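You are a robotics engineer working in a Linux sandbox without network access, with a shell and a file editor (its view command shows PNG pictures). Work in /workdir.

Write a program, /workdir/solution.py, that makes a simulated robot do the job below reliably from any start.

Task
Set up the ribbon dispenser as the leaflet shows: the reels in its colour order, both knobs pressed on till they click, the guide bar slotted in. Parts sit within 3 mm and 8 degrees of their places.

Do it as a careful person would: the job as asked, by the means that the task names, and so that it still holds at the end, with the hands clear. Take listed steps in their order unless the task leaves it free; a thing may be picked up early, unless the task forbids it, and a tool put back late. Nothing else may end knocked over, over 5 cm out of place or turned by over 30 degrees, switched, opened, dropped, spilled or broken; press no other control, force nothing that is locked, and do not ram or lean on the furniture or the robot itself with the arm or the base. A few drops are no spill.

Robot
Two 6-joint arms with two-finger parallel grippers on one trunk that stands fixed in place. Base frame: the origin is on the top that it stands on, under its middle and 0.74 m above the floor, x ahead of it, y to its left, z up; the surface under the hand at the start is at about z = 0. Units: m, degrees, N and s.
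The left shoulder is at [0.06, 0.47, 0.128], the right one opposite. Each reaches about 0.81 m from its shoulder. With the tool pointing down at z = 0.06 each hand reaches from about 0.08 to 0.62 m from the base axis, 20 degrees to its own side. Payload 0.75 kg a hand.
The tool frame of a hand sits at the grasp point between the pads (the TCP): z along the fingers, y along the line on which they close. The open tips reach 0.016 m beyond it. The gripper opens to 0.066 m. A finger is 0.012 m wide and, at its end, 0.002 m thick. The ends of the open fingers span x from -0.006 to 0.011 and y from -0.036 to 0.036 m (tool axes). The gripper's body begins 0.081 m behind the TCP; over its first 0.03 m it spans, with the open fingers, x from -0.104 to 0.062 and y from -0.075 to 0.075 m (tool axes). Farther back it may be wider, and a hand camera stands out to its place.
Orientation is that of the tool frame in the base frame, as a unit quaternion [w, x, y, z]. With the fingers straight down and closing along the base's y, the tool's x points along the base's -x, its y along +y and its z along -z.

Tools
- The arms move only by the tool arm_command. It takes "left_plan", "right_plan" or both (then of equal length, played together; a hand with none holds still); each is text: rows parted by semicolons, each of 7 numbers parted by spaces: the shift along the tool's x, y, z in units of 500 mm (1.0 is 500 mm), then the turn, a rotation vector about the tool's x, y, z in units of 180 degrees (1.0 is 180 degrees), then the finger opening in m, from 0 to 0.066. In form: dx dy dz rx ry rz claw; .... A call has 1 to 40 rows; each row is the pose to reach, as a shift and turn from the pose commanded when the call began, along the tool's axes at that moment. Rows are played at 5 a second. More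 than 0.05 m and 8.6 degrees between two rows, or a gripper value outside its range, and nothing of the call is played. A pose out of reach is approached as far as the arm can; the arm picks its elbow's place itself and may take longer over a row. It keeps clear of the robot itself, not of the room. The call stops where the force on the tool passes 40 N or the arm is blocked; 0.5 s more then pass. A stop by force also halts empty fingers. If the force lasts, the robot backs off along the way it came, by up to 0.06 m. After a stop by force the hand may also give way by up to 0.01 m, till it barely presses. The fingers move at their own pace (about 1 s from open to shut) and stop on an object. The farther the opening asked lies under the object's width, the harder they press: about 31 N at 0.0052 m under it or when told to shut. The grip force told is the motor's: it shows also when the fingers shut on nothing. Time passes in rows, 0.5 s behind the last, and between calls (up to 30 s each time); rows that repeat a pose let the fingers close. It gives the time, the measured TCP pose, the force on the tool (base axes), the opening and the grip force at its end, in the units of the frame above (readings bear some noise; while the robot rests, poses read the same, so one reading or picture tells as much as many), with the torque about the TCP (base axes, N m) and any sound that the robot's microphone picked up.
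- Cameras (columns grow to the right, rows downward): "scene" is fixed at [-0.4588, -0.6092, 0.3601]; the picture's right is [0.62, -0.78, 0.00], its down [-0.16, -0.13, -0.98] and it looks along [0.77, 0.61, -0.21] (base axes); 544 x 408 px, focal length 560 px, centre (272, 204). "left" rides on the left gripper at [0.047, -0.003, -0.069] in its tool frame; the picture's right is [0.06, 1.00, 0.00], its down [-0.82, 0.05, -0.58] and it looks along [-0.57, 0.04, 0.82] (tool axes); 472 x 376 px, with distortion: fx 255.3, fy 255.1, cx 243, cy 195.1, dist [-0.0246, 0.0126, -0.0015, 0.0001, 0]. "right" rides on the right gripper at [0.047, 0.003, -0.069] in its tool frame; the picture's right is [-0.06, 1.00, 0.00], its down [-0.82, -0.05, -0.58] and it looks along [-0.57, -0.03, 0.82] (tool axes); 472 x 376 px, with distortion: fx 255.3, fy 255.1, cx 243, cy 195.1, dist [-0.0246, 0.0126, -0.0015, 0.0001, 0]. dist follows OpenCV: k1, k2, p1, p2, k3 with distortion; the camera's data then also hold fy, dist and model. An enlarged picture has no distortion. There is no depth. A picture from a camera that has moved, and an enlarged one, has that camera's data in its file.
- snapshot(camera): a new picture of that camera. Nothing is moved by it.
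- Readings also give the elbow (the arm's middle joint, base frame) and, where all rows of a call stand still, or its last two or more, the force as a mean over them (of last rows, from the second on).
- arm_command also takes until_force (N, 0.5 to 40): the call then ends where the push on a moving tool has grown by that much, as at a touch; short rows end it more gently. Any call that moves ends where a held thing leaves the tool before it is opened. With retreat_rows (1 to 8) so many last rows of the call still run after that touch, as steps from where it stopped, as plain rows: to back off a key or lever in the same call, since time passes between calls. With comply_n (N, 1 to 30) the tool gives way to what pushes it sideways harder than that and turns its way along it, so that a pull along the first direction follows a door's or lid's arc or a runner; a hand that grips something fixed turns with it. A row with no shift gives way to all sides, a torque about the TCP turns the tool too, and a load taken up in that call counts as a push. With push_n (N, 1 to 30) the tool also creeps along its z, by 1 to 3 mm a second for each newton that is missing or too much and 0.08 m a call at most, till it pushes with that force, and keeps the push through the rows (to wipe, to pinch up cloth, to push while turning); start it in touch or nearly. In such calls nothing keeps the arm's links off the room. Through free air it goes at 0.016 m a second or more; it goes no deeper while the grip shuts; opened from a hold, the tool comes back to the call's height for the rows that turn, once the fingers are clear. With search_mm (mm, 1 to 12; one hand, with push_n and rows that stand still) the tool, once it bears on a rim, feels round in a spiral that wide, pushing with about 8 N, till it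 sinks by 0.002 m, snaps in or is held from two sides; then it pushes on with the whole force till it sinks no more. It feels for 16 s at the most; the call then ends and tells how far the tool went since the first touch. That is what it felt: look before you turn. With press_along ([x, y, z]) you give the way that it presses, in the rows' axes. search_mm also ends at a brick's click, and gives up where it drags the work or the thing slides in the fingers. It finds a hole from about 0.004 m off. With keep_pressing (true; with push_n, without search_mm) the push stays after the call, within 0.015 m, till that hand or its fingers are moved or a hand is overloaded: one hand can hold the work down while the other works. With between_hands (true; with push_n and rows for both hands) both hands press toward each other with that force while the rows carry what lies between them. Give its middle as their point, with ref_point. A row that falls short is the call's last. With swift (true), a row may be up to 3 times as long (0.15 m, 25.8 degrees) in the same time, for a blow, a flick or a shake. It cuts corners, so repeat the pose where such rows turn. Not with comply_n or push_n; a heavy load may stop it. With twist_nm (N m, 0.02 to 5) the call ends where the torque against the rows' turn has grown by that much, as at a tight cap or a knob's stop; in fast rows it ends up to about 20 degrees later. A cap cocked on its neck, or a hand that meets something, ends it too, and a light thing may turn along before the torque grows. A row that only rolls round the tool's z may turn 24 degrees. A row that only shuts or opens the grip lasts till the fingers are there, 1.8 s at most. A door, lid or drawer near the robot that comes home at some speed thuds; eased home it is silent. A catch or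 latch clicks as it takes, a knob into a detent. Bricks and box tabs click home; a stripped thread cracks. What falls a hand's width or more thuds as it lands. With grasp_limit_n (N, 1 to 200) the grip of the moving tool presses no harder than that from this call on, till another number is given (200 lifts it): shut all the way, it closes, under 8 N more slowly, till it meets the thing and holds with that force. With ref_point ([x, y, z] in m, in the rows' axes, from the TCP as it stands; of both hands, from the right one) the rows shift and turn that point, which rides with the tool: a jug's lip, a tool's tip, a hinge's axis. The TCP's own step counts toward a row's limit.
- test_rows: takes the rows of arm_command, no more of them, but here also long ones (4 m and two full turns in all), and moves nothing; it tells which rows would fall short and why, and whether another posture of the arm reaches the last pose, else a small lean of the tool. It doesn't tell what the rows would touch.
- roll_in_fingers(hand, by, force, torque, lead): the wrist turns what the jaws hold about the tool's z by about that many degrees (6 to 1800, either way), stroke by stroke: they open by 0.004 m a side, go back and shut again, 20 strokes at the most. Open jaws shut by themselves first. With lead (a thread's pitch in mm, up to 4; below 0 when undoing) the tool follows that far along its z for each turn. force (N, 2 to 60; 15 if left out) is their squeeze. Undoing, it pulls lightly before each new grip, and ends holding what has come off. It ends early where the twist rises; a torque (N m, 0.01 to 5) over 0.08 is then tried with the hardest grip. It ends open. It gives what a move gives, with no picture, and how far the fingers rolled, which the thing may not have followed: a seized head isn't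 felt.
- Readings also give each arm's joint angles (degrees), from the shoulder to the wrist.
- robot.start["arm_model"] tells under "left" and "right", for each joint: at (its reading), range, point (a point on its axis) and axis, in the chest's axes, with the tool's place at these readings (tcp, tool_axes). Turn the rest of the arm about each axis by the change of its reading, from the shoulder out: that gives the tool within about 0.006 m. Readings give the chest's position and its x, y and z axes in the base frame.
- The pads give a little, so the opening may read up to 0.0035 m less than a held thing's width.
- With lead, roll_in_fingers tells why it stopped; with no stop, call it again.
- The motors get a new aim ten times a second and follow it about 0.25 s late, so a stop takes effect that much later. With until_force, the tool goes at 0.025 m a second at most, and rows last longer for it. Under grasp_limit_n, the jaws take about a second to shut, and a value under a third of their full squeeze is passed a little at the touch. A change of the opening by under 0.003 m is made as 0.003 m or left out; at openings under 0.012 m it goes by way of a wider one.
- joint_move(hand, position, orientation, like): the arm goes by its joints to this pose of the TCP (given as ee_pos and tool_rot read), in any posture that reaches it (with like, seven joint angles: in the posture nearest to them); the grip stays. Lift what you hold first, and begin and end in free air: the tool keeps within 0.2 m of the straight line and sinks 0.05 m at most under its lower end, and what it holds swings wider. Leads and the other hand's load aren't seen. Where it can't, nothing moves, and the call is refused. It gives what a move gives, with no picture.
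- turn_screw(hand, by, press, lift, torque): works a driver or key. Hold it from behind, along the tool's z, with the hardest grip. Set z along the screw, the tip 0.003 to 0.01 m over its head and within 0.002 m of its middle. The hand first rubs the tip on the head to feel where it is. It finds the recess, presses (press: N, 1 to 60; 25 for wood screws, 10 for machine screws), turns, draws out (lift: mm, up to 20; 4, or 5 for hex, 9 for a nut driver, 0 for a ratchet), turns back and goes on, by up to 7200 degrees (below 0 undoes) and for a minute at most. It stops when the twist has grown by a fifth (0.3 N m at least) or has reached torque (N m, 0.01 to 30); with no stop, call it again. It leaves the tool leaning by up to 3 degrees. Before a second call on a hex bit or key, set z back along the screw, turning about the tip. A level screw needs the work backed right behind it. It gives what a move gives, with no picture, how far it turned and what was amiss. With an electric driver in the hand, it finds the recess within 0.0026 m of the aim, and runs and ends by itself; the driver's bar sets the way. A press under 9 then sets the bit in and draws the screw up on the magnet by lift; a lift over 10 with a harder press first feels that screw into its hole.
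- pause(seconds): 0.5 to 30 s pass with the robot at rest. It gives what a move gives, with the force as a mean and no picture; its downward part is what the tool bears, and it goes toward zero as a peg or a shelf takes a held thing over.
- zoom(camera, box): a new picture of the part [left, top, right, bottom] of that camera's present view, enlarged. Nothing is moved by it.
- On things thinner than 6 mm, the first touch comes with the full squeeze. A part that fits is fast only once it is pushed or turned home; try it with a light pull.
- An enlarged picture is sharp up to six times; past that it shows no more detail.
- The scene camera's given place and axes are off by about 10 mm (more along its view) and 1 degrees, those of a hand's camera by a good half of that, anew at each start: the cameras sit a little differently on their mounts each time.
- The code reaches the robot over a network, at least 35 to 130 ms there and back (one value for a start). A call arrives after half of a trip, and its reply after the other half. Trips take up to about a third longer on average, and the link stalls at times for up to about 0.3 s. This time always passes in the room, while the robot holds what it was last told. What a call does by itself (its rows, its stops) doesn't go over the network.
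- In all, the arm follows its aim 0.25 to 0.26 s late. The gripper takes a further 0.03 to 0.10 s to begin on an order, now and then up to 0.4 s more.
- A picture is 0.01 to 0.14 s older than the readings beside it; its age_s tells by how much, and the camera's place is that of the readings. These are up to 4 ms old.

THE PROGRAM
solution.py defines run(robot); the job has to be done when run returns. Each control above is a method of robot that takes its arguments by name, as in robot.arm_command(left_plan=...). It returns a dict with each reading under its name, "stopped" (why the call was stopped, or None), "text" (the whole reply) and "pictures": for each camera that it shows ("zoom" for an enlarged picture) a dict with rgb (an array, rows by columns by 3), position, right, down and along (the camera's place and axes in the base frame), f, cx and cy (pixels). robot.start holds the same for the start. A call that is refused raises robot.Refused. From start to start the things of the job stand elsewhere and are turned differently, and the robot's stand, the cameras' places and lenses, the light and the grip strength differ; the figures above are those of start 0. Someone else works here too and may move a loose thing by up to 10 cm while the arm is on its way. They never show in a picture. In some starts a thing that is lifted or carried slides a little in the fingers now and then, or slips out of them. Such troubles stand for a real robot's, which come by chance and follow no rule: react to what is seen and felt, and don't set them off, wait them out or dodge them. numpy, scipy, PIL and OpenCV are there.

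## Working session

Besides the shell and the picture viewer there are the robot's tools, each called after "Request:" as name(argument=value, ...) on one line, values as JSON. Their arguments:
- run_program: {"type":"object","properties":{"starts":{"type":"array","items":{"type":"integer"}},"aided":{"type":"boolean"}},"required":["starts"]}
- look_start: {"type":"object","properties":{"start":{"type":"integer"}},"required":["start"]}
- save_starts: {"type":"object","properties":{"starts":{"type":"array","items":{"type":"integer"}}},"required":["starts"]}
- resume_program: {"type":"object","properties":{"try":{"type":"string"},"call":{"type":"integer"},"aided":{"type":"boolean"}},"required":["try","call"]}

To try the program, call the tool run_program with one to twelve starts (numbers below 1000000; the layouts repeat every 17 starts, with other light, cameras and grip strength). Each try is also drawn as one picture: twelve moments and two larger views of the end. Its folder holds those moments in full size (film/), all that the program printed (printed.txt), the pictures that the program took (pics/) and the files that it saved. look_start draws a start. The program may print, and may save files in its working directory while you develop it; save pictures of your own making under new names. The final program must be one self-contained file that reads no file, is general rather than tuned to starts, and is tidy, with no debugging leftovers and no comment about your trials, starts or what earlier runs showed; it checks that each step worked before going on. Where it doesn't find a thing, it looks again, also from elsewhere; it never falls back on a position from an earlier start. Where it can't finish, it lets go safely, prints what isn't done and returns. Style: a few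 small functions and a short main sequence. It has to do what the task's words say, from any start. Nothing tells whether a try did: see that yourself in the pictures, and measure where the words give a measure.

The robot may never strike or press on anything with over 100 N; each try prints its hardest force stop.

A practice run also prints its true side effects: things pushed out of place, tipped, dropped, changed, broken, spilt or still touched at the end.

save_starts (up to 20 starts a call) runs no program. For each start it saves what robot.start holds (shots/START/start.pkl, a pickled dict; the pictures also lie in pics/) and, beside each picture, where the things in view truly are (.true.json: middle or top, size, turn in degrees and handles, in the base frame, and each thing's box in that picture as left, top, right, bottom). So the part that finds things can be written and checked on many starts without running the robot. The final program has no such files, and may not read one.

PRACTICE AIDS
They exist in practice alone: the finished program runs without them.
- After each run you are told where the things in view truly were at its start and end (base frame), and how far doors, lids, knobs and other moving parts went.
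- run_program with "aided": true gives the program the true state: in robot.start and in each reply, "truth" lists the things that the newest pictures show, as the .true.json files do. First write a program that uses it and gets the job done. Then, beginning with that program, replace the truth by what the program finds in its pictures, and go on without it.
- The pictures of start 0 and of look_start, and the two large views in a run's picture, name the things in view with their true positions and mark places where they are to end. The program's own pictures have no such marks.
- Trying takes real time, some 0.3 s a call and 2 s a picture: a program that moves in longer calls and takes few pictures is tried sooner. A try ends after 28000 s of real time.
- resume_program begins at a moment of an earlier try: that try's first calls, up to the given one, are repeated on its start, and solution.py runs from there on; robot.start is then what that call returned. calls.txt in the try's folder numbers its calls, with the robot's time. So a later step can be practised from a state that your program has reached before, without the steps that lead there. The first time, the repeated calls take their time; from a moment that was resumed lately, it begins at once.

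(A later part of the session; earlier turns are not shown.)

```bash
cd /workdir && cat src/c_shapes.py src/d_kin.py src/e_arm.py
```

```text
# ---------------------------------------------------------------- the colours and shapes of things

def wood(rgb):
    return ramp((rgb[..., 0] - rgb[..., 2]) / (rgb[..., 0] + rgb[..., 2] + 20), -0.08, 0.35)


def bluish(rgb):
    return ramp(wood(rgb), 0.17, 0.12)


def black(rgb):
    return ramp(rgb.max(-1), 110, 45)


def hued(first, last, pale, full):
    """The tone of a colour with a hue between two angles and a saturation over pale, or better full."""
    def tone(rgb):
        hue, saturation, value = cv2.split(cv2.cvtColor(rgb, cv2.COLOR_RGB2HSV))
        beyond = np.abs((hue - (first + last) / 2 + 180) % 360 - 180) - (last - first) / 2
        return ramp(beyond, 2, -2) * ramp(saturation * value / (value + 12), pale, full)
    return tone


def brown(rgb):
    redness = np.log(rgb + 15) @ [1, -1.12, 0.12]
    return 0.8 * hued(10, 34, 0.25, 0.45)(rgb) * ramp(redness, 0.23, 0.33) + 0.2 * ramp(redness, -0.06, 0.06)


COLOURS = {'red': hued(-13, 10, 0.35, 0.6), 'yellow': hued(38.5, 70, 0.25, 0.55), 'green': hued(85, 175, 0.2, 0.45),
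           'blue': hued(205, 240, 0.3, 0.55), 'purple': hued(255, 291, 0.2, 0.45), 'pink': hued(296, 347, 0.15, 0.35)}

ROD_Y, ROD_Z, ROD_END, POST, REEL_PITCH, KNOB_X = 15.0, 84.5, 96.3, 10.5, 23.5, 94.5
SLOT_Y, SLOT_FLOOR, SLOT_TOP = -44.1, 32.2, 52.2
STAND = [box((-112, 112), (-58, 58), (3.2, 24), 0.7),
         box((-POST, POST), (ROD_Y - 18.7, ROD_Y + 18.7), (21, 102), 1.7),
         lathe([(-ROD_END, 5), (1 - ROD_END, 6), (ROD_END - 1, 6), (ROD_END, 5)], ROD_Y, ROD_Z, tone=0.5)]
STAND += [box((e * 100.7, e * 108), (SLOT_Y - 10, SLOT_Y + 10), (24, SLOT_TOP)) for e in (-1, 1)]
STAND += [box((e * 88.3, e * 107.9), (SLOT_Y + s * 4.4, SLOT_Y + s * 10), (24, SLOT_TOP))
          for e in (-1, 1) for s in (-1, 1)]
REEL = [lathe([(-9.5, 25), (9.5, 25)]), lathe([(-11.05, 7.5), (11.05, 7.5)], sides=20, tone=0.5)]
REEL += [lathe([(e * 9.5, 27), (e * 11, 27)], tone=0, end_tone=1) for e in (-1, 1)]
REEL_HULL = lathe([(-11, 27), (11, 27)], sides=24)
KNOB = [lathe([(-11.4, 9.3), (-10.2, 12.55), (-7.65, 14), (10.4, 14), (11.4, 13)]),
        lathe([(0, 7.3), (11.45, 7.3)], sides=20, tone=0.5)]
HOLE = [lathe([(11.3, 7.3), (11.4, 7.3)], tone=0.5)]
BAR = [box((-100, 100), (-3, 3), (-13, 13))]
BAR += [box((n * REEL_PITCH - 9.35, n * REEL_PITCH + 9.35), (-3.02, 3.02), (1.7, 4.7), tone=0.5) for n in (-3, -2, -1, 1, 2, 3)]
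BOARD = [box((-135, 135), (-110, 110), (0, 15))]
RAILS = [box((-105, 105), (s * 50, s * 92), (0, 19)) for s in (-1, 1)]
PAGE = pose(0.005 * Z, turn(Y * 30 * DEG))
LEAFLET = [Solid(apply(PAGE, box((0, 1), (-210, 210), (0, 300)).points))]
LEAFLET_HULL = Solid(np.vstack([LEAFLET[0].points, box((0, 193), (-210, 210), (0, 1)).points]))
TABLE = [box((-900, 900), (-900, 900), (-99, 0))]
WALLS = [box((-1500, 99), (0, 99), (0, 1500)), box((0, 99), (-1500, 99), (0, 1500))]
TRUNK = [box((-48, 48), (-48, 48), (-30, 110), 25), Solid(box((-30, 30), (-30, 30), (0, 900)).points @ [X, Y, Z - 0.2 * X])]
TRUNK += [box((-150, 165), (s * 365, s * 575), (-60, 110), 55) for s in (-1, 1)]


def fingers(opening, *levels, grown=0.0):
    """The two fingers between two levels, given in mm from their tips."""
    corners = [(x, y, 16 - t) for t in levels for x in (-2 - 0.334 * t - grown, 8.2 + 0.195 * t + grown)
               for y in (0.4 + 0.087 * t - grown, 1 + 0.463 * t + grown)]
    return [Solid((np.array(corners) * MM + Y * opening / 2) * [1, side, 1]) for side in (-1, 1)]


FINGER_MASKS = {side: Solid(np.array([(x, side * y, 17.5) for x in (-3, 9.5) for y in (-0.8, 2.5)]
                                     + [(x, side * y, -60) for x in (-28, 34) for y in (5, 29)]) * MM)
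                for side in (-1, 1)}
FINGER_BALLS = np.array([(3 - 0.04 * t + k * (4 + 0.14 * t), side * (0.7 + 0.26 * t), 16 - t, 1 + 0.185 * t)
                         for t in (1, 5, 11, 19, 30, 45, 68) for k in (-1, 0, 1) for side in (-1, 1)]) * MM
HAND_BALLS = np.array([(x, y, -96, 16) for x in (-14, 17) for y in range(-60, 61, 20)]
                      + [(x, y, z, 20) for x, z in ((-65, -119), (-90, -110)) for y in (-10, 10)]
                      + [(49, 0, -73, 16), (0, 0, -135, 38), (0, 0, -170, 38)]) * MM


class Thing:
    """Something on the table: its solids as seen, its hulls as kept clear of, its colour and its pose."""

    def __init__(self, name, solids, tone=None, hulls=None, T=None):
        self.name, self.solids, self.tone, self.hulls, self.pose = name, solids, tone, hulls or solids, T
        self.radius = max(length(hull.points).max() for hull in self.hulls)

    def hides(self, eye, points):
        eye, rays = apply(inv(self.pose), eye), (points - eye) @ self.pose[:3, :3]
        hidden = length(np.cross(unit(rays), eye)) < self.radius
        hidden[hidden] = np.any([hull.hit(eye, rays[hidden])[0] < 1 for hull in self.hulls], 0)
        return hidden

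    def clearance(self, balls):
        rough = length(balls[:, :3] - self.pose[:3, 3]) - self.radius - balls[:, 3]
        if rough.min() > 0.04:
            return rough.min()
        near = balls[rough <= 0.04]
        points = apply(inv(self.pose), near[:, :3])
        return min((hull.distance(points) - near[:, 3]).min() for hull in self.hulls)


class Part(Thing):
    """A thing to be fitted. holds are poses that it may have in the hand, turns those that leave it the same.

    It goes to its seat on the stand along way, by depth mm from the first touch, and may stop slack mm short."""

    def __init__(self, name, solids, tone, hull, holds, rolls, flips):
        super().__init__(name, solids, tone, [hull])
        half, self.width, self.rest = hull.points.max(0) * [1, 2, 1]
        self.balls = np.array([(x * max(half - self.rest, 0), 0, 0, self.rest + MM) for x in np.linspace(-1, 1, 9)])
        self.holds = [pose(np.array([3, 0, depth]) * MM, turn(Y * pitch * DEG))
                      @ pose(along * MM * X, turn(Z * yaw * DEG) @ turn(X * np.pi))
                      for depth, pitch, along, yaw in product(*holds, (0, 180)[:3 - len(flips)])]
        self.turns = np.array([pose(R=turn(Z * flip * DEG) @ turn(X * roll * DEG)) for flip in flips for roll in rolls])
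        self.round, self.flips, self.opening = len(rolls) > 1, len(flips), min(1.3 * self.width + 0.007, 0.065)
        self.freedom = np.array([1, 1, self.round, self.round, self.round, 1])
        self.seat, self.way, self.depth, self.slack = None, None, None, None


# ---------------------------------------------------------------- the arms' geometry

UPPER_ARM, FOREARM, HAND = np.array([0.05955, 0, 0.3]), 0.3, 0.1997
JOINT_AXES = (Z, Y, Y, X, Y, X)
LINKS = (0 * X, UPPER_ARM, FOREARM * X, 0 * X, 0 * X, HAND * X)
FLANGE = np.c_[-Z, Y, X]
LOWEST, HIGHEST = np.radians([[-165, -95, -58, -120, 18, -170], [165, 64, 80, 120, 122, 170]])


def chain(shoulder, q):
    """Tool pose, joint places and joint axes at the joint angles q."""
    R, place, places, axes = np.eye(3), shoulder, [], []
    for angle, axis, link in zip(q, JOINT_AXES, LINKS):
        places.append(place)
        axes.append(R @ axis)
        R = R @ turn(axis * angle)
        place = place + R @ link
    return pose(place, R @ FLANGE), np.array(places), np.array(axes)


def joints_for(shoulder, T):
    """Joint angles, elbow up, that put the tool at T or stretch toward it."""
    x, y, z = T[:3, 3] - HAND * T[:3, 2] - shoulder
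    upper, span = np.linalg.norm(UPPER_ARM), np.sqrt(x * x + y * y + z * z)
    bend = np.arccos(np.clip((span ** 2 - upper ** 2 - FOREARM ** 2) / (2 * upper * FOREARM), -1, 1))
    rise = np.arcsin(z / span) + np.arctan2(FOREARM * np.sin(bend), upper + FOREARM * np.cos(bend))
    waist, lean = np.arctan2(y, x), np.arctan2(UPPER_ARM[2], UPPER_ARM[0]) - rise
    W = (turn(Z * waist) @ turn(Y * (bend - rise))).T @ T[:3, :3] @ FLANGE.T
    return np.array([waist, lean, bend - rise - lean, np.arctan2(W[1, 0], -W[2, 0]),
                     np.arccos(np.clip(W[0, 0], -1, 1)), np.arctan2(W[0, 1], W[0, 2])])


def jacobian(q):
    T, places, axes = chain(np.zeros(3), q)
    return np.vstack([np.cross(axes, T[:3, 3] - places).T, axes.T])


def own_load(q):
    """Torque of the arm's weight on each joint, in N m."""
    T, places, axes = chain(np.zeros(3), q)
    lumps = ((1, 7.8, 0.69 * places[2]), (2, 7.2, 0.42 * places[2] + 0.58 * places[3]),
             (5, 8.0, places[3] + 0.085 * T[:3, 2]))
    return sum((np.arange(6) <= last) * (np.cross(at - places, -weight * Z) * axes).sum(1) for last, weight, at in lumps)


# ---------------------------------------------------------------- driving an arm

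OPEN = 0.066
SAG = np.radians([0.5, 0.162, 0.16, 0.7, 0.5, 0])
FLEX = np.radians([0, -0.02, 0, -0.3, -0.3, 0])
FRICTION, FRICTION_BY_LOAD = np.radians([[0.32, 0.21, 0.25, 0.12, 0.1, 0.3], [0, 0.07, 0.07, 0, 0, 0]])


class Arm:
    """One soft arm. Its angles and poses are the true ones: the readings with the errors found for them."""

    def __init__(self, robot, side, things):
        self.robot, self.side, self.things = robot, side, things
        self.shoulder = np.add(robot.start['chest position'], robot.start['arm_model'][side]['point'][1])
        self.errors, self.leads, self.gains = np.zeros(6), np.zeros((3, 6)), np.ones(3)
        self.heading, self.push, self.claw, self.held, self.in_hand = np.zeros(6, int), 0 * X, OPEN, None, None
        self.note(robot.start)
        picture = robot.start['pictures'][side]
        mount = inv(chain(self.shoulder, self.read)[0]) @ camera_of(picture)
        roots = Thing('fingers', fingers(self.width, 29, 39, grown=0.2), T=inv(mount))
        views, tips = [View(picture, mount, [roots])], Thing('fingers', fingers(self.width, 0, 38), black)
        _, T = best_of(fit(views, tips, pose(off), spread(5, 0.5)) for off in product((-0.005, 0.005), repeat=3))
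        self.mount = inv(fit(views, tips, pose(T[:3, 3]), spread(1, 0.5))[1]) @ mount
        self.first_mount, self.aim, self.clicks = self.mount, self.read, 0

    def note(self, reply):
        R = Rotation.from_quat(np.roll(reply[self.side + '_tool_rot'], -1)).as_matrix()
        self.read = joints_for(self.shoulder, pose(reply[self.side + '_ee_pos'], R))
        self.width = reply[self.side + '_gripper_width']

    def true(self, read):
        return read + self.errors + FLEX * own_load(read)

    @property
    def q(self):
        return self.true(self.read)

    @property
    def tool(self):
        return chain(self.shoulder, self.q)[0]

    def take_over(self):
        """Give the arm a known aim, a little above where it is."""
        aim = np.clip(self.read + np.radians([0, -4, 0, 0, 2, 0]), LOWEST, HIGHEST)
        T = chain(self.shoulder, aim)[0]
        quaternion = np.roll(Rotation.from_matrix(T[:3, :3]).as_quat(), 1)
        self.note(self.robot.joint_move(hand=self.side, position=T[:3, 3].tolist(), orientation=quaternion.tolist()))
        self.aim = aim

    def aims(self, path):
        """What to command so that the joints follow the path in spite of their sag and friction."""
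        here, aims = self.q, []
        for q in path:
            load, moving = own_load(q) - self.push @ jacobian(q)[:3], np.abs(q - here) > 0.05 * DEG
            self.heading = np.where(moving, np.sign(q - here), self.heading if aims else 0).astype(int)
            here = np.where(moving, q, here)
            lead = self.heading * (FRICTION + FRICTION_BY_LOAD * np.abs(load)) + self.leads[self.heading, range(6)]
            aims.append(np.clip(q - self.errors - (SAG + FLEX) * load + lead, LOWEST - 2 * DEG, HIGHEST + 2 * DEG))
        return aims

    def plan(self, aims):
        start = inv(chain(self.shoulder, self.aim)[0])
        steps = [start @ chain(self.shoulder, aim)[0] for aim in aims]
        rows = [(*step[:3, 3] / 0.5, *rotvec(step[:3, :3]) / np.pi, self.claw) for step in steps]
        return '; '.join(' '.join(f'{number:.6f}' for number in row) for row in rows)

    def line(self, T, pace=0.012):
        """Joint angles along the straight way to the pose T."""
        start = self.tool
        step = gap(start, T)
        count = int(max(length(step[:3]) / pace, length(step[3:]) / (4 * DEG))) + 1
        return [joints_for(self.shoulder, nudged(start, step * (i + 1) / count)) for i in range(count)]

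    def reach(self, T, within=np.inf, pace=0.012):
        """Go straight to the pose T. Where that misses by more than so many mm, come again with a run-up."""
        path = self.line(T, pace)
        run_up = joints_for(self.shoulder, nudged(T, 0.008 * unit((self.tool - T)[:3, 3])))
        for _ in range(4):
            play({self: path})
            miss = length((self.tool - T)[:3, 3]) / MM
            if miss > within + 8:
                raise Trouble(f'something is in the way of the {self.side} hand')
            if within < np.inf:
                self.leads[self.heading, range(6)] += 0.4 * (path[-1] - self.q) * np.abs(self.heading)
                self.leads = np.clip(self.leads, -0.5 * DEG, 0.5 * DEG)
                log('    miss', ((self.tool - T)[:3, 3] / MM).round(1), self.heading)  # dev
            if miss < within:
                break
            path = [run_up, run_up, (run_up + path[-1]) / 2, path[-1]]

    def grip(self, opening):
        self.claw = opening
        command({self: [self.aim] * 2})

    def look(self):
        picture = self.robot.snapshot(camera=self.side)['pictures'][self.side]
        if self.held:
            self.held.pose = self.tool @ self.in_hand
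        masks = [Thing('finger', [mask], T=inv(self.mount) @ pose(side * self.width / 2 * Y))
                 for side, mask in FINGER_MASKS.items()]
        view = View(picture, self.tool @ self.mount, masks, self.things, self.gains)
        view.arm, view.read = self, self.read
        return view

    def zoom(self, view, point, radius):
        """The present view of what lies around a point, enlarged if that is small in it."""
        half = view.focal[0] * radius / length(point - view.eye)
        if half > 105:
            return view
        middle = np.clip(view.project(point), half, view.size - half)
        reply = self.robot.zoom(camera=self.side, box=np.r_[middle - half, middle + half].astype(int).tolist())
        return View(reply['pictures']['zoom'], view.camera, view.masks, self.things, self.gains)

    def balls(self, q, opening=None):
        """Balls (x, y, z, radius) that cover the hand and the forearm at the joint angles q."""
        T, places, _ = chain(self.shoulder, q)
        apart = np.outer(np.sign(FINGER_BALLS[:, 1]), [0, (opening or self.width) / 2, 0, 0])
        hand = np.vstack([FINGER_BALLS + apart, HAND_BALLS])
        forearm = np.linspace([*places[2], 0.048], [*places[3], 0.042], 7)
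        return np.vstack([np.c_[apply(T, hand[:, :3]), hand[:, 3]], forearm])


def rows_needed(a, b):
    """How many rows the way between two sets of joint angles takes at the least."""
    step = gap(chain(0 * X, a)[0], chain(0 * X, b)[0])
    return max(length(step[:3]) / 0.048, length(step[3:]) / (8.3 * DEG))


def play(paths):
    """Move each arm along its path of joint angles, all in step."""
    arms, count = list(paths), max(map(len, paths.values())) + 1
    rows = [np.array([arm.aim for arm in arms])]
    for row in np.stack([arm.aims(path + path[-1:] * (count - len(path))) for arm, path in paths.items()], 1):
        rows += list(np.linspace(rows[-1], row, int(max(map(rows_needed, rows[-1], row))) + 2)[1:])
    for first in range(1, len(rows), 20):
        command(dict(zip(arms, np.stack(rows[first:first + 20], 1))))


def command(batch):
    first = next(iter(batch))
    reply = first.robot.arm_command(**{arm.side + '_plan': arm.plan(aims) for arm, aims in batch.items()})
    first.clicks += str(reply.get('heard')).count('snap')
    for arm, aims in batch.items():
        arm.note(reply)
        arm.aim = arm.read if reply['stopped'] else aims[-1]
    if reply['stopped']:
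        raise Trouble(reply['stopped'])
```

```bash
cd /workdir && cat src/f_cell.py
```

```text
# ---------------------------------------------------------------- getting about

DOWN = np.diag([-1.0, 1, -1])


class Cell:
    """The two arms and all that is known to stand around them."""

    def __init__(self, robot):
        self.walls, self.stand = Thing('walls', WALLS, T=pose((0.7, 0.58, 0))), Thing('stand', STAND, wood)
        self.leaflet = Thing('leaflet', LEAFLET, wood, [LEAFLET_HULL])
        self.table = Thing('table', TABLE, T=pose())
        self.unseen = Thing('unseen space', [box((420, 700), (-290, 390), (0, 270))], T=pose())
        pitches, rolls = range(-90, 90, 10), range(0, 360, 10)
        self.reels = [Part(name + ' reel', REEL, tone, REEL_HULL, [(2, 9), pitches, [0]], rolls, (0, 180))
                      for name, tone in COLOURS.items()]
        self.knobs = [Part('knob', KNOB, brown, KNOB[0], [[10], pitches, [0]], rolls, [0]) for _ in range(2)]
        self.bar = Part('guide bar', BAR, brown, BAR[0], [[15], range(-40, 50, 10), range(-60, 61, 30)], [0], (0, 180))
        self.things = [self.table, Thing('trunk', TRUNK, T=pose()), self.walls, self.leaflet,
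                       *self.parts, self.stand, self.unseen]
        self.arms = [Arm(robot, side, self.things) for side in ('left', 'right')]

    @property
    def parts(self):
        return [*self.reels, *self.knobs, self.bar]

    def other(self, arm):
        return self.arms[arm is self.arms[0]]

    def short_of_seat(self, part, distance):
        """The pose at which a part has so many mm still to go."""
        return self.stand.pose @ nudged(part.seat, -part.way * distance * MM)

    def seat_poses(self, part):
        """Where a part belongs, and where it is offered up before it goes there."""
        return [self.short_of_seat(part, distance) for distance in (0, part.depth + 10)]

    def off_seat(self, part):
        """How far a part is from its seat at its worse end: mm still to go, and mm aside."""
        seen = inv(self.stand.pose) @ part.pose
        ends = part.balls[[0, -1], :3]
        miss = (apply(part.seat, ends) - apply(seen, ends * np.sign(seen[0, 0] * part.seat[0, 0]))) / MM
        return max(miss @ part.way, key=abs), length(np.cross(miss, part.way)).max()

    def engaged(self, part):
        """Whether a part is on the rod or in the slots."""
        left, aside = (0, np.inf) if part.pose is None or part.seat is None else self.off_seat(part)
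        return aside < 4 and -8 < left < part.depth - 4

    def seated(self, part, margin=1.0):
        return self.engaged(part) and abs(self.off_seat(part)[0]) < part.slack + margin

    def shift_stand(self, T):
        """Note a new pose of the stand, and of all that it carries."""
        for part in self.parts:
            if self.engaged(part) and all(part is not arm.held for arm in self.arms):
                part.pose = T @ np.linalg.solve(self.stand.pose, part.pose)
        self.stand.pose = T

    def clearance(self, balls, but=()):
        return min(thing.clearance(balls) for thing in self.things if thing.pose is not None and thing not in but)

    def room_at(self, arm, T):
        """How far the hand stays from everything at the pose T; -inf if the arm cannot get there."""
        q, slack = ease(arm, T)
        return self.clearance(arm.balls(q)) if slack > 0 else -np.inf


def ease(arm, T):
    """The joint angles for a pose, and how many degrees the tightest joint has left (below 0: out of reach)."""
    q = joints_for(arm.shoulder, T)
    return q, np.minimum(q - arm.errors - LOWEST, HIGHEST - q + arm.errors).min() / DEG


def apart(balls, others):
    return (length(balls[:, None, :3] - others[:, :3]) - balls[:, 3:] - others[:, 3]).min()


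def paced(corners):
    """Joint angles a row apart along the corners, slowing at the end."""
    fine = np.vstack([np.linspace(a, b, int(np.abs(b - a).max() / (6 * DEG)) + 2) for a, b in zip(corners, corners[1:])])
    run = np.r_[0, np.cumsum([rows_needed(a, b) for a, b in zip(fine, fine[1:])])] / 0.85
    marks = np.r_[np.linspace(0, max(run[-1] - 0.3, 0), int(run[-1] + 0.7) + 1)[1:], run[-1]]
    return list(np.stack([np.interp(marks, run, angles) for angles in fine.T], 1))


def route(cell, arm, T):
    """A path to the pose T that keeps the arm and its load clear, raised and bent as needed; None if there is none."""
    def raised(q, height, inward=0.0):
        T = chain(arm.shoulder, q)[0]
        shift = max(height - T[2, 3], 0) * Z + inward * unit((arm.shoulder - T[:3, 3]) * [1, 1, 0])
        return np.clip(joints_for(arm.shoulder, nudged(T, shift)), LOWEST, HIGHEST)

    def room_at(q):
        balls = arm.balls(q)
        if arm.held:
            load = apply(chain(arm.shoulder, q)[0] @ arm.in_hand, arm.held.balls[:, :3])
            balls = np.vstack([balls, np.c_[load, arm.held.balls[:, 3]]])
        return min(cell.clearance(balls, [arm.held]), apart(balls, others))

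    start, goal, others = arm.q, joints_for(arm.shoulder, T), cell.other(arm).balls(cell.other(arm).q)
    first, last, tried = room_at(start), room_at(goal), []
    for inward, height in product((0, 0.12, -0.1), (0, 0.16, 0.22, 0.28, 0.34)):
        middle = raised((start + goal) / 2, height, inward)
        path = paced([start, raised(start, height), middle, raised(goal, height), goal])
        away = 0.004 * np.arange(len(path)) - 0.002
        wanted = np.minimum(0.02, np.minimum(first + away, last + away[::-1]))
        tried.append((min(room_at(q) - least for q, least in zip(path, wanted)), path))
        if tried[-1][0] >= 0:
            break
    spare, path = best_of(tried)
    return path if spare > -0.012 else None


def travel(cell, goals):
    paths = {arm: route(cell, arm, T) for arm, T in goals.items()}
    if not all(paths.values()):
        raise Trouble('there is no clear way for the arm')
    play(paths)
    for arm, path in paths.items():
        if np.abs(arm.aim + SAG * own_load(arm.q) - arm.read).max() > 1.8 * DEG:
            log('RESYNC', arm.side, ((arm.aim + SAG * own_load(arm.q) - arm.read) / DEG).round(1))  # dev
            arm.take_over()
            play({arm: path[-1:]})


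def mirrored(arm, x, y, z, yaw, pitch):
    """A pose given for the left hand, as it is for this arm."""
    side = np.sign(arm.shoulder[1])
    return pose((x, side * y, z), turn(Z * side * yaw * DEG) @ DOWN @ turn(Y * pitch * DEG))


def park(cell, *arms):
    goals = {arm: mirrored(arm, 0.28, 0.36, 0.32, -45, 0) for arm in arms}
    goals = {arm: T for arm, T in goals.items() if length(gap(arm.tool, T)[:3]) > 0.03}
    if goals:
        travel(cell, goals)


def visit(cell, arm, spots):
    """Take a hand to the first of these poses that it can get to. Returns whether there is one."""
    for T in spots:
        if cell.room_at(arm, T) > 0.018:
            park(cell, cell.other(arm))
            if route(cell, arm, T):
                travel(cell, {arm: T})
                return True
    return False


def sighted(arm, point, distance, R, sight):
    """The pose from which the camera looks down the z of R at a point, so many degrees off the fingers' line."""
    tilted = R @ DOWN @ turn(Y * sight * DEG)
    return pose(point + distance * R[:, 2] - tilted @ arm.mount[:3, 3], tilted)


def viewpoint(arm, point, distance, yaw, lean, sway):
    """The pose from which the camera sees a point above the fingers. Angles are in degrees from the arm's plane."""
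    x, y, _ = point - arm.shoulder
    R = turn(Z * np.arctan2(y, x)) @ turn(np.array([sway, -lean, 0]) * DEG) @ turn(Z * yaw * DEG)
    return sighted(arm, point, distance, R, 17)
```

```bash
cd /workdir && cat src/g_see.py
```

```text
# ---------------------------------------------------------------- finding things

CELL = 0.004
GROUND = np.stack(np.meshgrid(np.arange(-0.1, 0.76, CELL), np.arange(-0.68, 0.72, CELL), 0, indexing='ij'), -1)[:, :, 0]


def overhead(views, thing, height):
    """A map of a thing's colour on a level, as the mean of all the views that show each place."""
    points = GROUND + height * Z
    tones = np.array([sample(view.tone(thing.tone), view.project(points)) for view in views])
    some, plan = tones.max(0) > 0.3, np.zeros(points.shape[:2], np.float32)
    weights = np.array([view.shows(points[some], thing) * (view.eye[2] / length(points[some] - view.eye)) ** 4
                        for view in views])
    plan[some] = (weights * tones[:, some]).sum(0) / (weights.sum(0) + 0.2)
    return plan


def rectangles(plan, size, count, rim=0.016):
    """The poses, best first, at which a rectangle of that size stands out most from its rim on a map."""
    span = int((length(np.array(size)) / 2 + rim) / CELL) + 1
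    x, y = np.mgrid[-span:span + 1, -span:span + 1] * CELL
    yaws, scores = np.radians(np.arange(0, 180, 4)), []
    for yaw in yaws:
        out = np.maximum(np.abs(x * np.cos(yaw) + y * np.sin(yaw)) - size[0] / 2,
                         np.abs(y * np.cos(yaw) - x * np.sin(yaw)) - size[1] / 2)
        inside, around = out <= 0, (out > 0) & (out < rim)
        scores.append(cv2.filter2D(plan, -1, inside / inside.sum() - around / around.sum(), borderType=cv2.BORDER_CONSTANT))
    score, which = np.max(scores, 0), np.argmax(scores, 0)
    for _ in range(count):
        at = np.unravel_index(score.argmax(), score.shape)
        yield pose(GROUND[at], turn(Z * yaws[which[at]]))
        score[length(GROUND - GROUND[at]) < 0.03] = -1


def swung(view, T, angle):
    """Likely nudges of a thing at T, as it appears when the wrist is off by about that many degrees."""
    nudges = spread(4, angle)
    nudges[:3, 3:] = np.cross(nudges[3:, 3:].T, T[:3, 3] - apply(view.camera @ inv(view.arm.mount), -HAND * Z)).T
    return nudges


def search_stand(views, stand, tilt):
    plan = overhead(views, stand, 0.02) * (length(GROUND - [0.28, 0.05, 0]) < 0.3)
    guesses = [T @ pose(R=turn(Z * flip)) for T in rectangles(plan, (0.228, 0.122), 4) for flip in (0, np.pi)]
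    return best_of(fit(views, stand, T, spread((6, 6, 3 * tilt), (tilt, tilt, 2))) for T in guesses)


def sighting(view, thing, T):
    """Where a thing's edge points lie in a picture: the points in its own frame, their pixels and their normals."""
    points, normals, _ = outline(view, thing, T, 50)
    return view, thing, apply(inv(T), points), view.project(points), normals


def sight_stand(cell):
    """Look at the stand from several sides with each hand."""
    sightings = []
    for arm in cell.arms:
        guess, before = pose((0.28, 0.05, 0)), len(sightings)
        for yaw, lean, sway in ((0, 15, 0), (-65, 30, -15), (-130, 10, 15), (0, 38, 0), (130, 25, -15), (65, 10, 20)):
            poses = (viewpoint(arm, apply(guess, 0.04 * Z), 0.36 / np.cos(np.hypot(more, sway) * DEG), yaw, more, sway)
                     for more in range(lean, 60, 5))
            if visit(cell, arm, poses):
                view = arm.look()
                quality, T = fit([view], cell.stand, guess, swung(view, guess, 2.5))
                if quality < 0.55:
                    quality, T = search_stand([view], cell.stand, 3)
                quality, T = fit([view], cell.stand, T, spread(4, 1.5))
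                if quality > 0.5:
                    guess = T
                    sightings.append(sighting(view, cell.stand, T))
        if len(sightings) < before + 3:
            raise Trouble(f'the {arm.side} camera did not see the stand often enough')
    cell.stand.pose = guess
    return sightings


def calibrate(cell, sightings):
    """Find the errors of the joints' readings and the cameras' mounts with which all sightings agree."""
    def misses(x):
        for arm, (errors, shift) in zip(cell.arms, x[:24].reshape(2, 2, 6)):
            arm.errors, arm.mount = errors, nudged(pose(), shift) @ arm.first_mount
        for thing, (*place, yaw) in zip(things, x[24:].reshape(-1, 3)):
            thing.pose = pose((*place, 0), turn(Z * yaw))
        found = [x[:24] / likely]
        for view, thing, points, pixels, normals in sightings:
            relocate(view)
            found.append(((view.project(apply(thing.pose, points)) - pixels) * normals).sum(1) / 2)
        return np.concatenate(found)

    things = list({thing: 0 for _, thing, *_ in sightings})
    likely = np.tile(np.r_[[2 * DEG] * 6, np.diag(spread(0.6, 0.4))], 2)
    start = [np.r_[arm.errors, np.zeros(6)] for arm in cell.arms]
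    start += [(*thing.pose[:2, 3], np.arctan2(thing.pose[1, 0], thing.pose[0, 0])) for thing in things]
    result = least_squares(misses, np.concatenate(start), loss='soft_l1', x_scale=0.01, ftol=1e-4)
    log('calibration', len(sightings), result.fun[24:].std().round(2))  # dev
    if np.mean(np.abs(misses(result.x)) > 2) > 0.1:
        raise Trouble('the sightings do not agree')


def relocate(view):
    view.camera = chain(view.arm.shoulder, view.arm.true(view.read))[0] @ view.arm.mount


def balance(arm, views):
    """Set a camera's colour gains so that the commonest colour, the table's, comes out as its bluish grey."""
    points, views = GROUND[::3, ::3].reshape(-1, 3), [view for view in views if view.arm is arm]
    logs = np.log(5 + np.vstack([sample(view.rgb, view.project(points)[None])[0, view.shows(points)] for view in views]))
    counts = cv2.GaussianBlur(np.histogram2d(*(logs[:, ::2] - logs[:, 1:2]).T, 100, [(-0.5, 0.5)] * 2)[0], (0, 0), 1.5)
    red, blue = np.array(np.unravel_index(counts.argmax(), counts.shape)) / 100 - 0.495
    gains = np.exp([-0.07 - red, 0, 0.04 - blue], dtype=np.float32)
    arm.gains = arm.gains * gains
    for view in views:
        view.rgb *= gains


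def find_board(cell, arm, views):
    """Add the board on an arm's side to the cell. Returns sightings of it."""
    board, own = Thing('board', BOARD, wood, BOARD + RAILS), [view for view in views if view.arm is arm]
    guesses = rectangles(np.minimum(overhead(own, board, 0.015), 0.7) ** 2, (0.27, 0.22), 4)
    quality, T = best_of(fit(own, board, T, spread((10, 10, 2), (0.5, 0.5, 2))) for T in guesses)
    if quality < 0.25:
        return []
    board.pose = T
    cell.things.append(board)
    fits = [fit([view], board, T, swung(view, T, 1)) for view in views]
    return [sighting(view, board, seen) for view, (quality, seen) in zip(views, fits) if quality > 0.6]


def find_leaflet(views, leaflet):
    guesses = [pose((x, y, 0)) for x in np.arange(0.38, 0.6, 0.04) for y in np.arange(-0.08, 0.2, 0.08)]
    _, T = best_of(fit(views, leaflet, T, spread((20, 25, 2), (0.3, 0.3, 3))) for T in guesses)
    return best_of(fit(views, leaflet, nudged(T, np.r_[off, 0]), spread(5, 0.5))
                   for off in product((-0.01, 0.01), repeat=2))


def find_walls(views, leaflet):
    """The corner of the room: the leaflet stands at the back wall, and the table's colour ends at the left one."""
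    wide = (overhead(views, Thing('table', TABLE, bluish), 0) > 0.4).sum(0) > 25
    return pose((leaflet.pose[0, 3] + 0.21, GROUND[0, wide, 1].max(initial=0.58), 0))


def read_order(view, leaflet, reels):
    """The reels from left to right as the leaflet's picture from above has them, its guide bar being in front."""
    _, T = fit([view], leaflet, leaflet.pose, spread(3, 0.5))
    page = np.stack(np.meshgrid(0, np.arange(-110, -206, -1), np.arange(30, 100), indexing='ij'), -1)[0] * MM
    points = apply(T @ PAGE, page)
    plans = [sample(view.tone(reel.tone), view.project(points)) * view.shows(points, leaflet) for reel in reels]
    rows = np.array([cv2.GaussianBlur(plan, (0, 0), 3).max(1) for plan in plans])
    if rows.max(1).min() > 0.3 and np.diff(np.sort(rows.argmax(1))).min() > 5:
        return [reels[i] for i in np.argsort(rows.argmax(1))]


def blobs(views, part, size, count):
    """Places, best first, where a patch of a part's colour and about that size stands out."""
    heights = (0.013, 0.028, 0.043, ROD_Z * MM)
    plans = [overhead(views, part, height) for height in heights]
    scores = np.array([cv2.GaussianBlur(plan, (0, 0), 0.3 * size / CELL) - 0.7 * cv2.GaussianBlur(plan, (0, 0), size / CELL)
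                       for plan in plans])
    for _ in range(count):
        level, *at = np.unravel_index(scores.argmax(), scores.shape)
        if scores.max() > 0.1:
            yield GROUND[*at] + heights[level] * Z
        scores[:, length(GROUND - GROUND[*at]) < 0.6 * size] = 0


def filled(views, part, T):
    """How much of a part's outline at the pose T is filled with its colour."""
    points = apply(T, np.vstack([part.hulls[0].points * share for share in (0.2, 0.4, 0.6, 0.8)]))
    tones = [sample(view.tone(part.tone), view.project(points)[None])[0, view.shows(points, part)] for view in views]
    return np.concatenate(tones).sum() / (sum(map(len, tones)) + 3)


def weigh(views, part, guess, nudges, full=1.0):
    """Fit a part in the nearest views. Returns how well its edges and its colour agree with them, and its pose.

    full is the share of its colour that is enough."""
    views = [view for view in views if view.shows(apply(guess, part.hulls[0].points), part).any()]
    views = sorted(views, key=lambda view: length(view.eye - guess[:3, 3]))[:4]
    quality, T = fit(views, part, guess, nudges)
    T = T @ pose(R=turn(-X * rotvec(guess[:3, :3].T @ T[:3, :3])))
    return quality and quality * ramp(filled(views, part, T), 0, full), T


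def pointing(place, yaw, rise):
    return pose(place, turn(Z * yaw * DEG) @ turn(Y * -rise * DEG))


def guess_bar(views, bar):
    for height, roll in [(0.028, 0), (0.013, 0), *product((0.003, 0.018, 0.027), (90, -90)), (0.055, 0)]:
        for T in rectangles(overhead(views, bar, height), (0.2, 0.016), 1):
            yield weigh(views, bar, pose(height * Z) @ T @ pose(R=turn(X * roll * DEG)), spread(6, 2))[1]


def guess_round(views, part):
    axes = [(yaw, 0) for yaw in range(0, 180, 30)] + [(yaw, 50) for yaw in range(0, 360, 60)] + [(0, 90)]
    for place in blobs(views, part, 1.5 * part.radius, 8):
        yield best_of(weigh(views, part, pointing(place, *axis), spread(5, 12)) for axis in axes)[1]


def search(cell, views, part):
    """Look for a part wherever there is room for it, however it lies."""
    found = []
    for guess in (guess_round if part.round else guess_bar)(views, part):
        quality, T = weigh(views, part, guess, spread(2, 5 if part.round else 1))
        if cell.clearance(np.r_[T[:3, 3], 0][None]) > (0.005 if part.round else -0.004):
            found.append((quality, T))
        if best_of(found)[0] > (0.35 if part.round else 0.6):
            break
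    return best_of(found)


SURVEY = ((0.42, 0.38, 0.31, 0, 12), (0.26, 0.25, 0.32, 0, 15), (0.33, 0.2, 0.32, -90, 8),
          (0.38, 0.35, 0.32, -90, 14), (0.36, 0.46, 0.32, -90, 16))
SECOND_SURVEY = ((0.46, 0.44, 0.3, -45, 10), (0.42, 0.3, 0.32, 30, -10), (0.27, 0.14, 0.3, -30, 10),
                 (0.2, 0.16, 0.3, -120, 0), (0.27, 0.36, 0.3, -150, 10))


def look_around(cell, spots):
    views = []
    park(cell, *cell.arms)
    for spot in spots:
        travel(cell, {arm: mirrored(arm, *spot) for arm in cell.arms})
        views += [arm.look() for arm in cell.arms]
    return views


def follow(views, part, rise=0):
    """Find a part again near where it was, about rise mm higher or lower. Returns whether it is there."""
    if part.pose is None:
        return False
    quality, T = weigh(views, part, part.pose, spread((6, 6, rise), 4) * part.freedom, 0.75)
    if quality > 0.35:
        part.pose = T
    return quality > 0.35


def find_parts(cell, views, parts):
    """Note where the parts are, with no pose for those that the views do not show."""
    lost = [part for part in parts if not follow(views, part)]
    for part in lost:
        part.pose = None
    for part in lost:
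        quality, T = search(cell, views, part)
        log('found', part.name, '%.2f' % quality, T is not None and T[:3, [3, 0]].T.ravel())  # dev
        part.pose = T if quality > 0.2 else None


def see_stand(cell, view, slack):
    """Find the stand again within about slack mm, if enough of it is in the view."""
    if len(outline(view, cell.stand, cell.stand.pose)[0]) < 60:
        return
    quality, T = fit([view], cell.stand, cell.stand.pose, spread(slack, slack / 3))
    log('  stand', '%.2f' % quality, (gap(cell.stand.pose, T) / U6).round(1), show=[(cell.stand, T)])  # dev
    if quality < 0.25:
        raise Trouble('the stand is not where it was')
    cell.shift_stand(T)


def get_bearings(cell):
    """Calibrate the arms and the cameras, and find everything on the table."""
    sightings = sight_stand(cell)
    calibrate(cell, sightings)
    views = look_around(cell, SURVEY)
    for arm in cell.arms:
        balance(arm, views)
    calibrate(cell, sightings + [seen for arm in cell.arms for seen in find_board(cell, arm, views)])
    quality, cell.leaflet.pose = find_leaflet(views, cell.leaflet)
    if quality < 0.2:
        raise Trouble('the leaflet was not found')
    cell.walls.pose, cell.unseen.pose = find_walls(views, cell.leaflet), None
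    find_parts(cell, views, [*cell.reels, cell.bar, *cell.knobs])


def looks_at(cell, point, distance, angles):
    """Views of a point at each set of viewpoint angles that an arm can take up, the nearest arm first."""
    for angle in angles:
        for arm in sorted(cell.arms, key=lambda arm: length(arm.shoulder - point)):
            if visit(cell, arm, [viewpoint(arm, point, distance, *angle)]):
                yield arm.look()
                break


def locate(cell, part):
    """Look at a loose part and its neighbours from close by, as they may have rolled or been moved."""
    views = []
    for view in looks_at(cell, part.pose[:3, 3], 0.27, [(0, 15, 0), (-60, 0, -20), (60, 0, 20), (0, 40, 0), (0, -20, 0)]):
        views.append(view)
        seen = [loose for loose in cell.parts if not cell.engaged(loose) and follow([view], loose)]
        if follow([view.arm.zoom(view, part.pose[:3, 3], part.radius + 0.018)], part, 5) or part in seen:
            return
    find_parts(cell, views, [part])
    if part.pose is None:
        raise Trouble(f'the {part.name} is gone from where it was')


def view_stand(cell):
    """A view of the whole stand from above and before it."""
    middle = apply(cell.stand.pose, 0.06 * Z)
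    for lean, sway in product((30, 18, 42, 0, -15), (0, 15, -15)):
        facing = cell.stand.pose[:3, :3] @ turn(np.array([lean, sway, 0]) * DEG)
        for arm in sorted(cell.arms, key=lambda arm: length(arm.tool[:3, 3] - middle)):
            if visit(cell, arm, (sighted(arm, middle, distance, facing @ turn(Z * yaw * DEG), 12)
                                 for distance, yaw in product((0.29, 0.26, 0.33), (90, -90)))):
                return arm.zoom(arm.look(), middle, 0.115)
    raise Trouble('no camera gets above the stand')


def inspect(cell):
    """Measure how far each part on the stand is from its seat, and look there for those that are missing."""
    view = view_stand(cell)
    see_stand(cell, view, 3)
    for part in cell.parts:
        nudges = np.c_[spread(0.7, 0.4), np.r_[cell.stand.pose[:3, :3] @ part.way * 1.5 * MM, 0 * X]]
        if not (part.pose is None or cell.engaged(part)) and part not in cell.reels:  # dev
            log('  absent', part.name, '%.2f' % weigh([view], part, cell.short_of_seat(part, 0), nudges)[0])  # dev
        if part.pose is None or cell.engaged(part):
            guesses = [cell.short_of_seat(part, far) for far in np.arange(0, part.depth, 4)]
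            if part is cell.bar:
                guesses[1:] = [cell.short_of_seat(part, part.depth / 2) @ pose(R=turn(Y * tilt)) for tilt in (-0.1, 0.1)]
            quality, T = best_of(weigh([view], part, guess, nudges, 0.75) for guess in guesses if filled([view], part, guess) > 0.3)
            part.pose = T if quality > (0.15 if part.round and part.pose is not None else 0.3) else None
            log('  inspect', part.name, '%.2f' % quality, part.pose is not None and np.round(cell.off_seat(part), 1), show=[(part, T)])  # dev


def examine(cell, knob):
    """Make out which way a knob's hole faces, from a close look at one of its ends."""
    place, axes = knob.pose[:3, 3], [(yaw, 0) for yaw in range(0, 360, 30)] + [(0, 90), (0, -90)]
    for view in looks_at(cell, place, 0.19, [(0, 40, 0), (90, 0, 35), (-90, 0, -35), (0, -25, 0), (0, 20, 25), (0, 20, -25)]):
        views = [view.arm.zoom(view, place, 0.03)]
        _, T = best_of(weigh(views, knob, pointing(place, *axis), spread(4, 10)) for axis in axes)
        away, facing = sorted((weigh(views, knob, T @ pose(R=turn(Z * flip)), spread(2, 5)) for flip in (0, np.pi)),
                              key=lambda end: end[1][:3, 0] @ (view.eye - place))
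        views[0].things = []
        hole, _ = fit(views, Thing('hole', HOLE, brown), facing[1], spread(0.3, 1))
        quality, T = facing if hole > 0.33 else away
        log('  examine %.2f %.2f hole %.2f' % (facing[0], away[0], hole), T[:3, 0] @ unit(view.eye - place), show=[(knob, T)])  # dev
        if quality > 0.4 and abs(T[:3, 0] @ unit(view.eye - place)) > 0.3:
            knob.pose = T
            return
    raise Trouble('the hole of the knob was not found')


def read_leaflet(cell):
    """Give each part its seat on the stand, the reels in the leaflet's order."""
    def on_rod(part, end, x, slack):
        part.seat = pose(np.array([end * x, ROD_Y, ROD_Z]) * MM, turn(Z * np.pi * (end > 0)))
        part.way, part.depth, part.slack = -end * X, ROD_END + 11.2 - x, slack

    picture = apply(cell.leaflet.pose @ PAGE, (0, -0.155, 0.06))
    views = looks_at(cell, picture, 0.3, [(-40, 40, -20), (-40, 30, 0), (0, 45, -30), (0, 20, 0)])
    order = next(filter(None, (read_order(view, cell.leaflet, cell.reels) for view in views)), None)
    if order is None:
        raise Trouble('the leaflet could not be read')
    for end, reels, knob in zip((-1, 1), (order[2::-1], order[3:]), cell.knobs):
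        on_rod(knob, end, KNOB_X, 3)
        for rank, reel in enumerate(reels):
            on_rod(reel, end, REEL_PITCH * (rank + 1), 0.9)
    cell.bar.seat = pose(np.array([0, SLOT_Y, SLOT_FLOOR + 13]) * MM)
    cell.bar.way, cell.bar.depth, cell.bar.slack = -Z, SLOT_TOP - SLOT_FLOOR, 2
    cell.reels.sort(key=lambda reel: abs(reel.seat[0, 3]))


def look_again(cell, spots):
    """Look over the whole table for the stand and the loose parts."""
    views, T = look_around(cell, spots), cell.stand.pose
    level = pointing(T[:3, 3] * [1, 1, 0], np.arctan2(T[1, 0], T[0, 0]) / DEG, 0)
    cell.shift_stand(best_of([fit(views, cell.stand, level, spread((6, 6, 1), (0.3, 0.3, 2))),
                              search_stand(views, cell.stand, 0.3)])[1])
    inspect(cell)
    find_parts(cell, views, [part for part in (*cell.reels, cell.bar, *cell.knobs) if not cell.engaged(part)])
```

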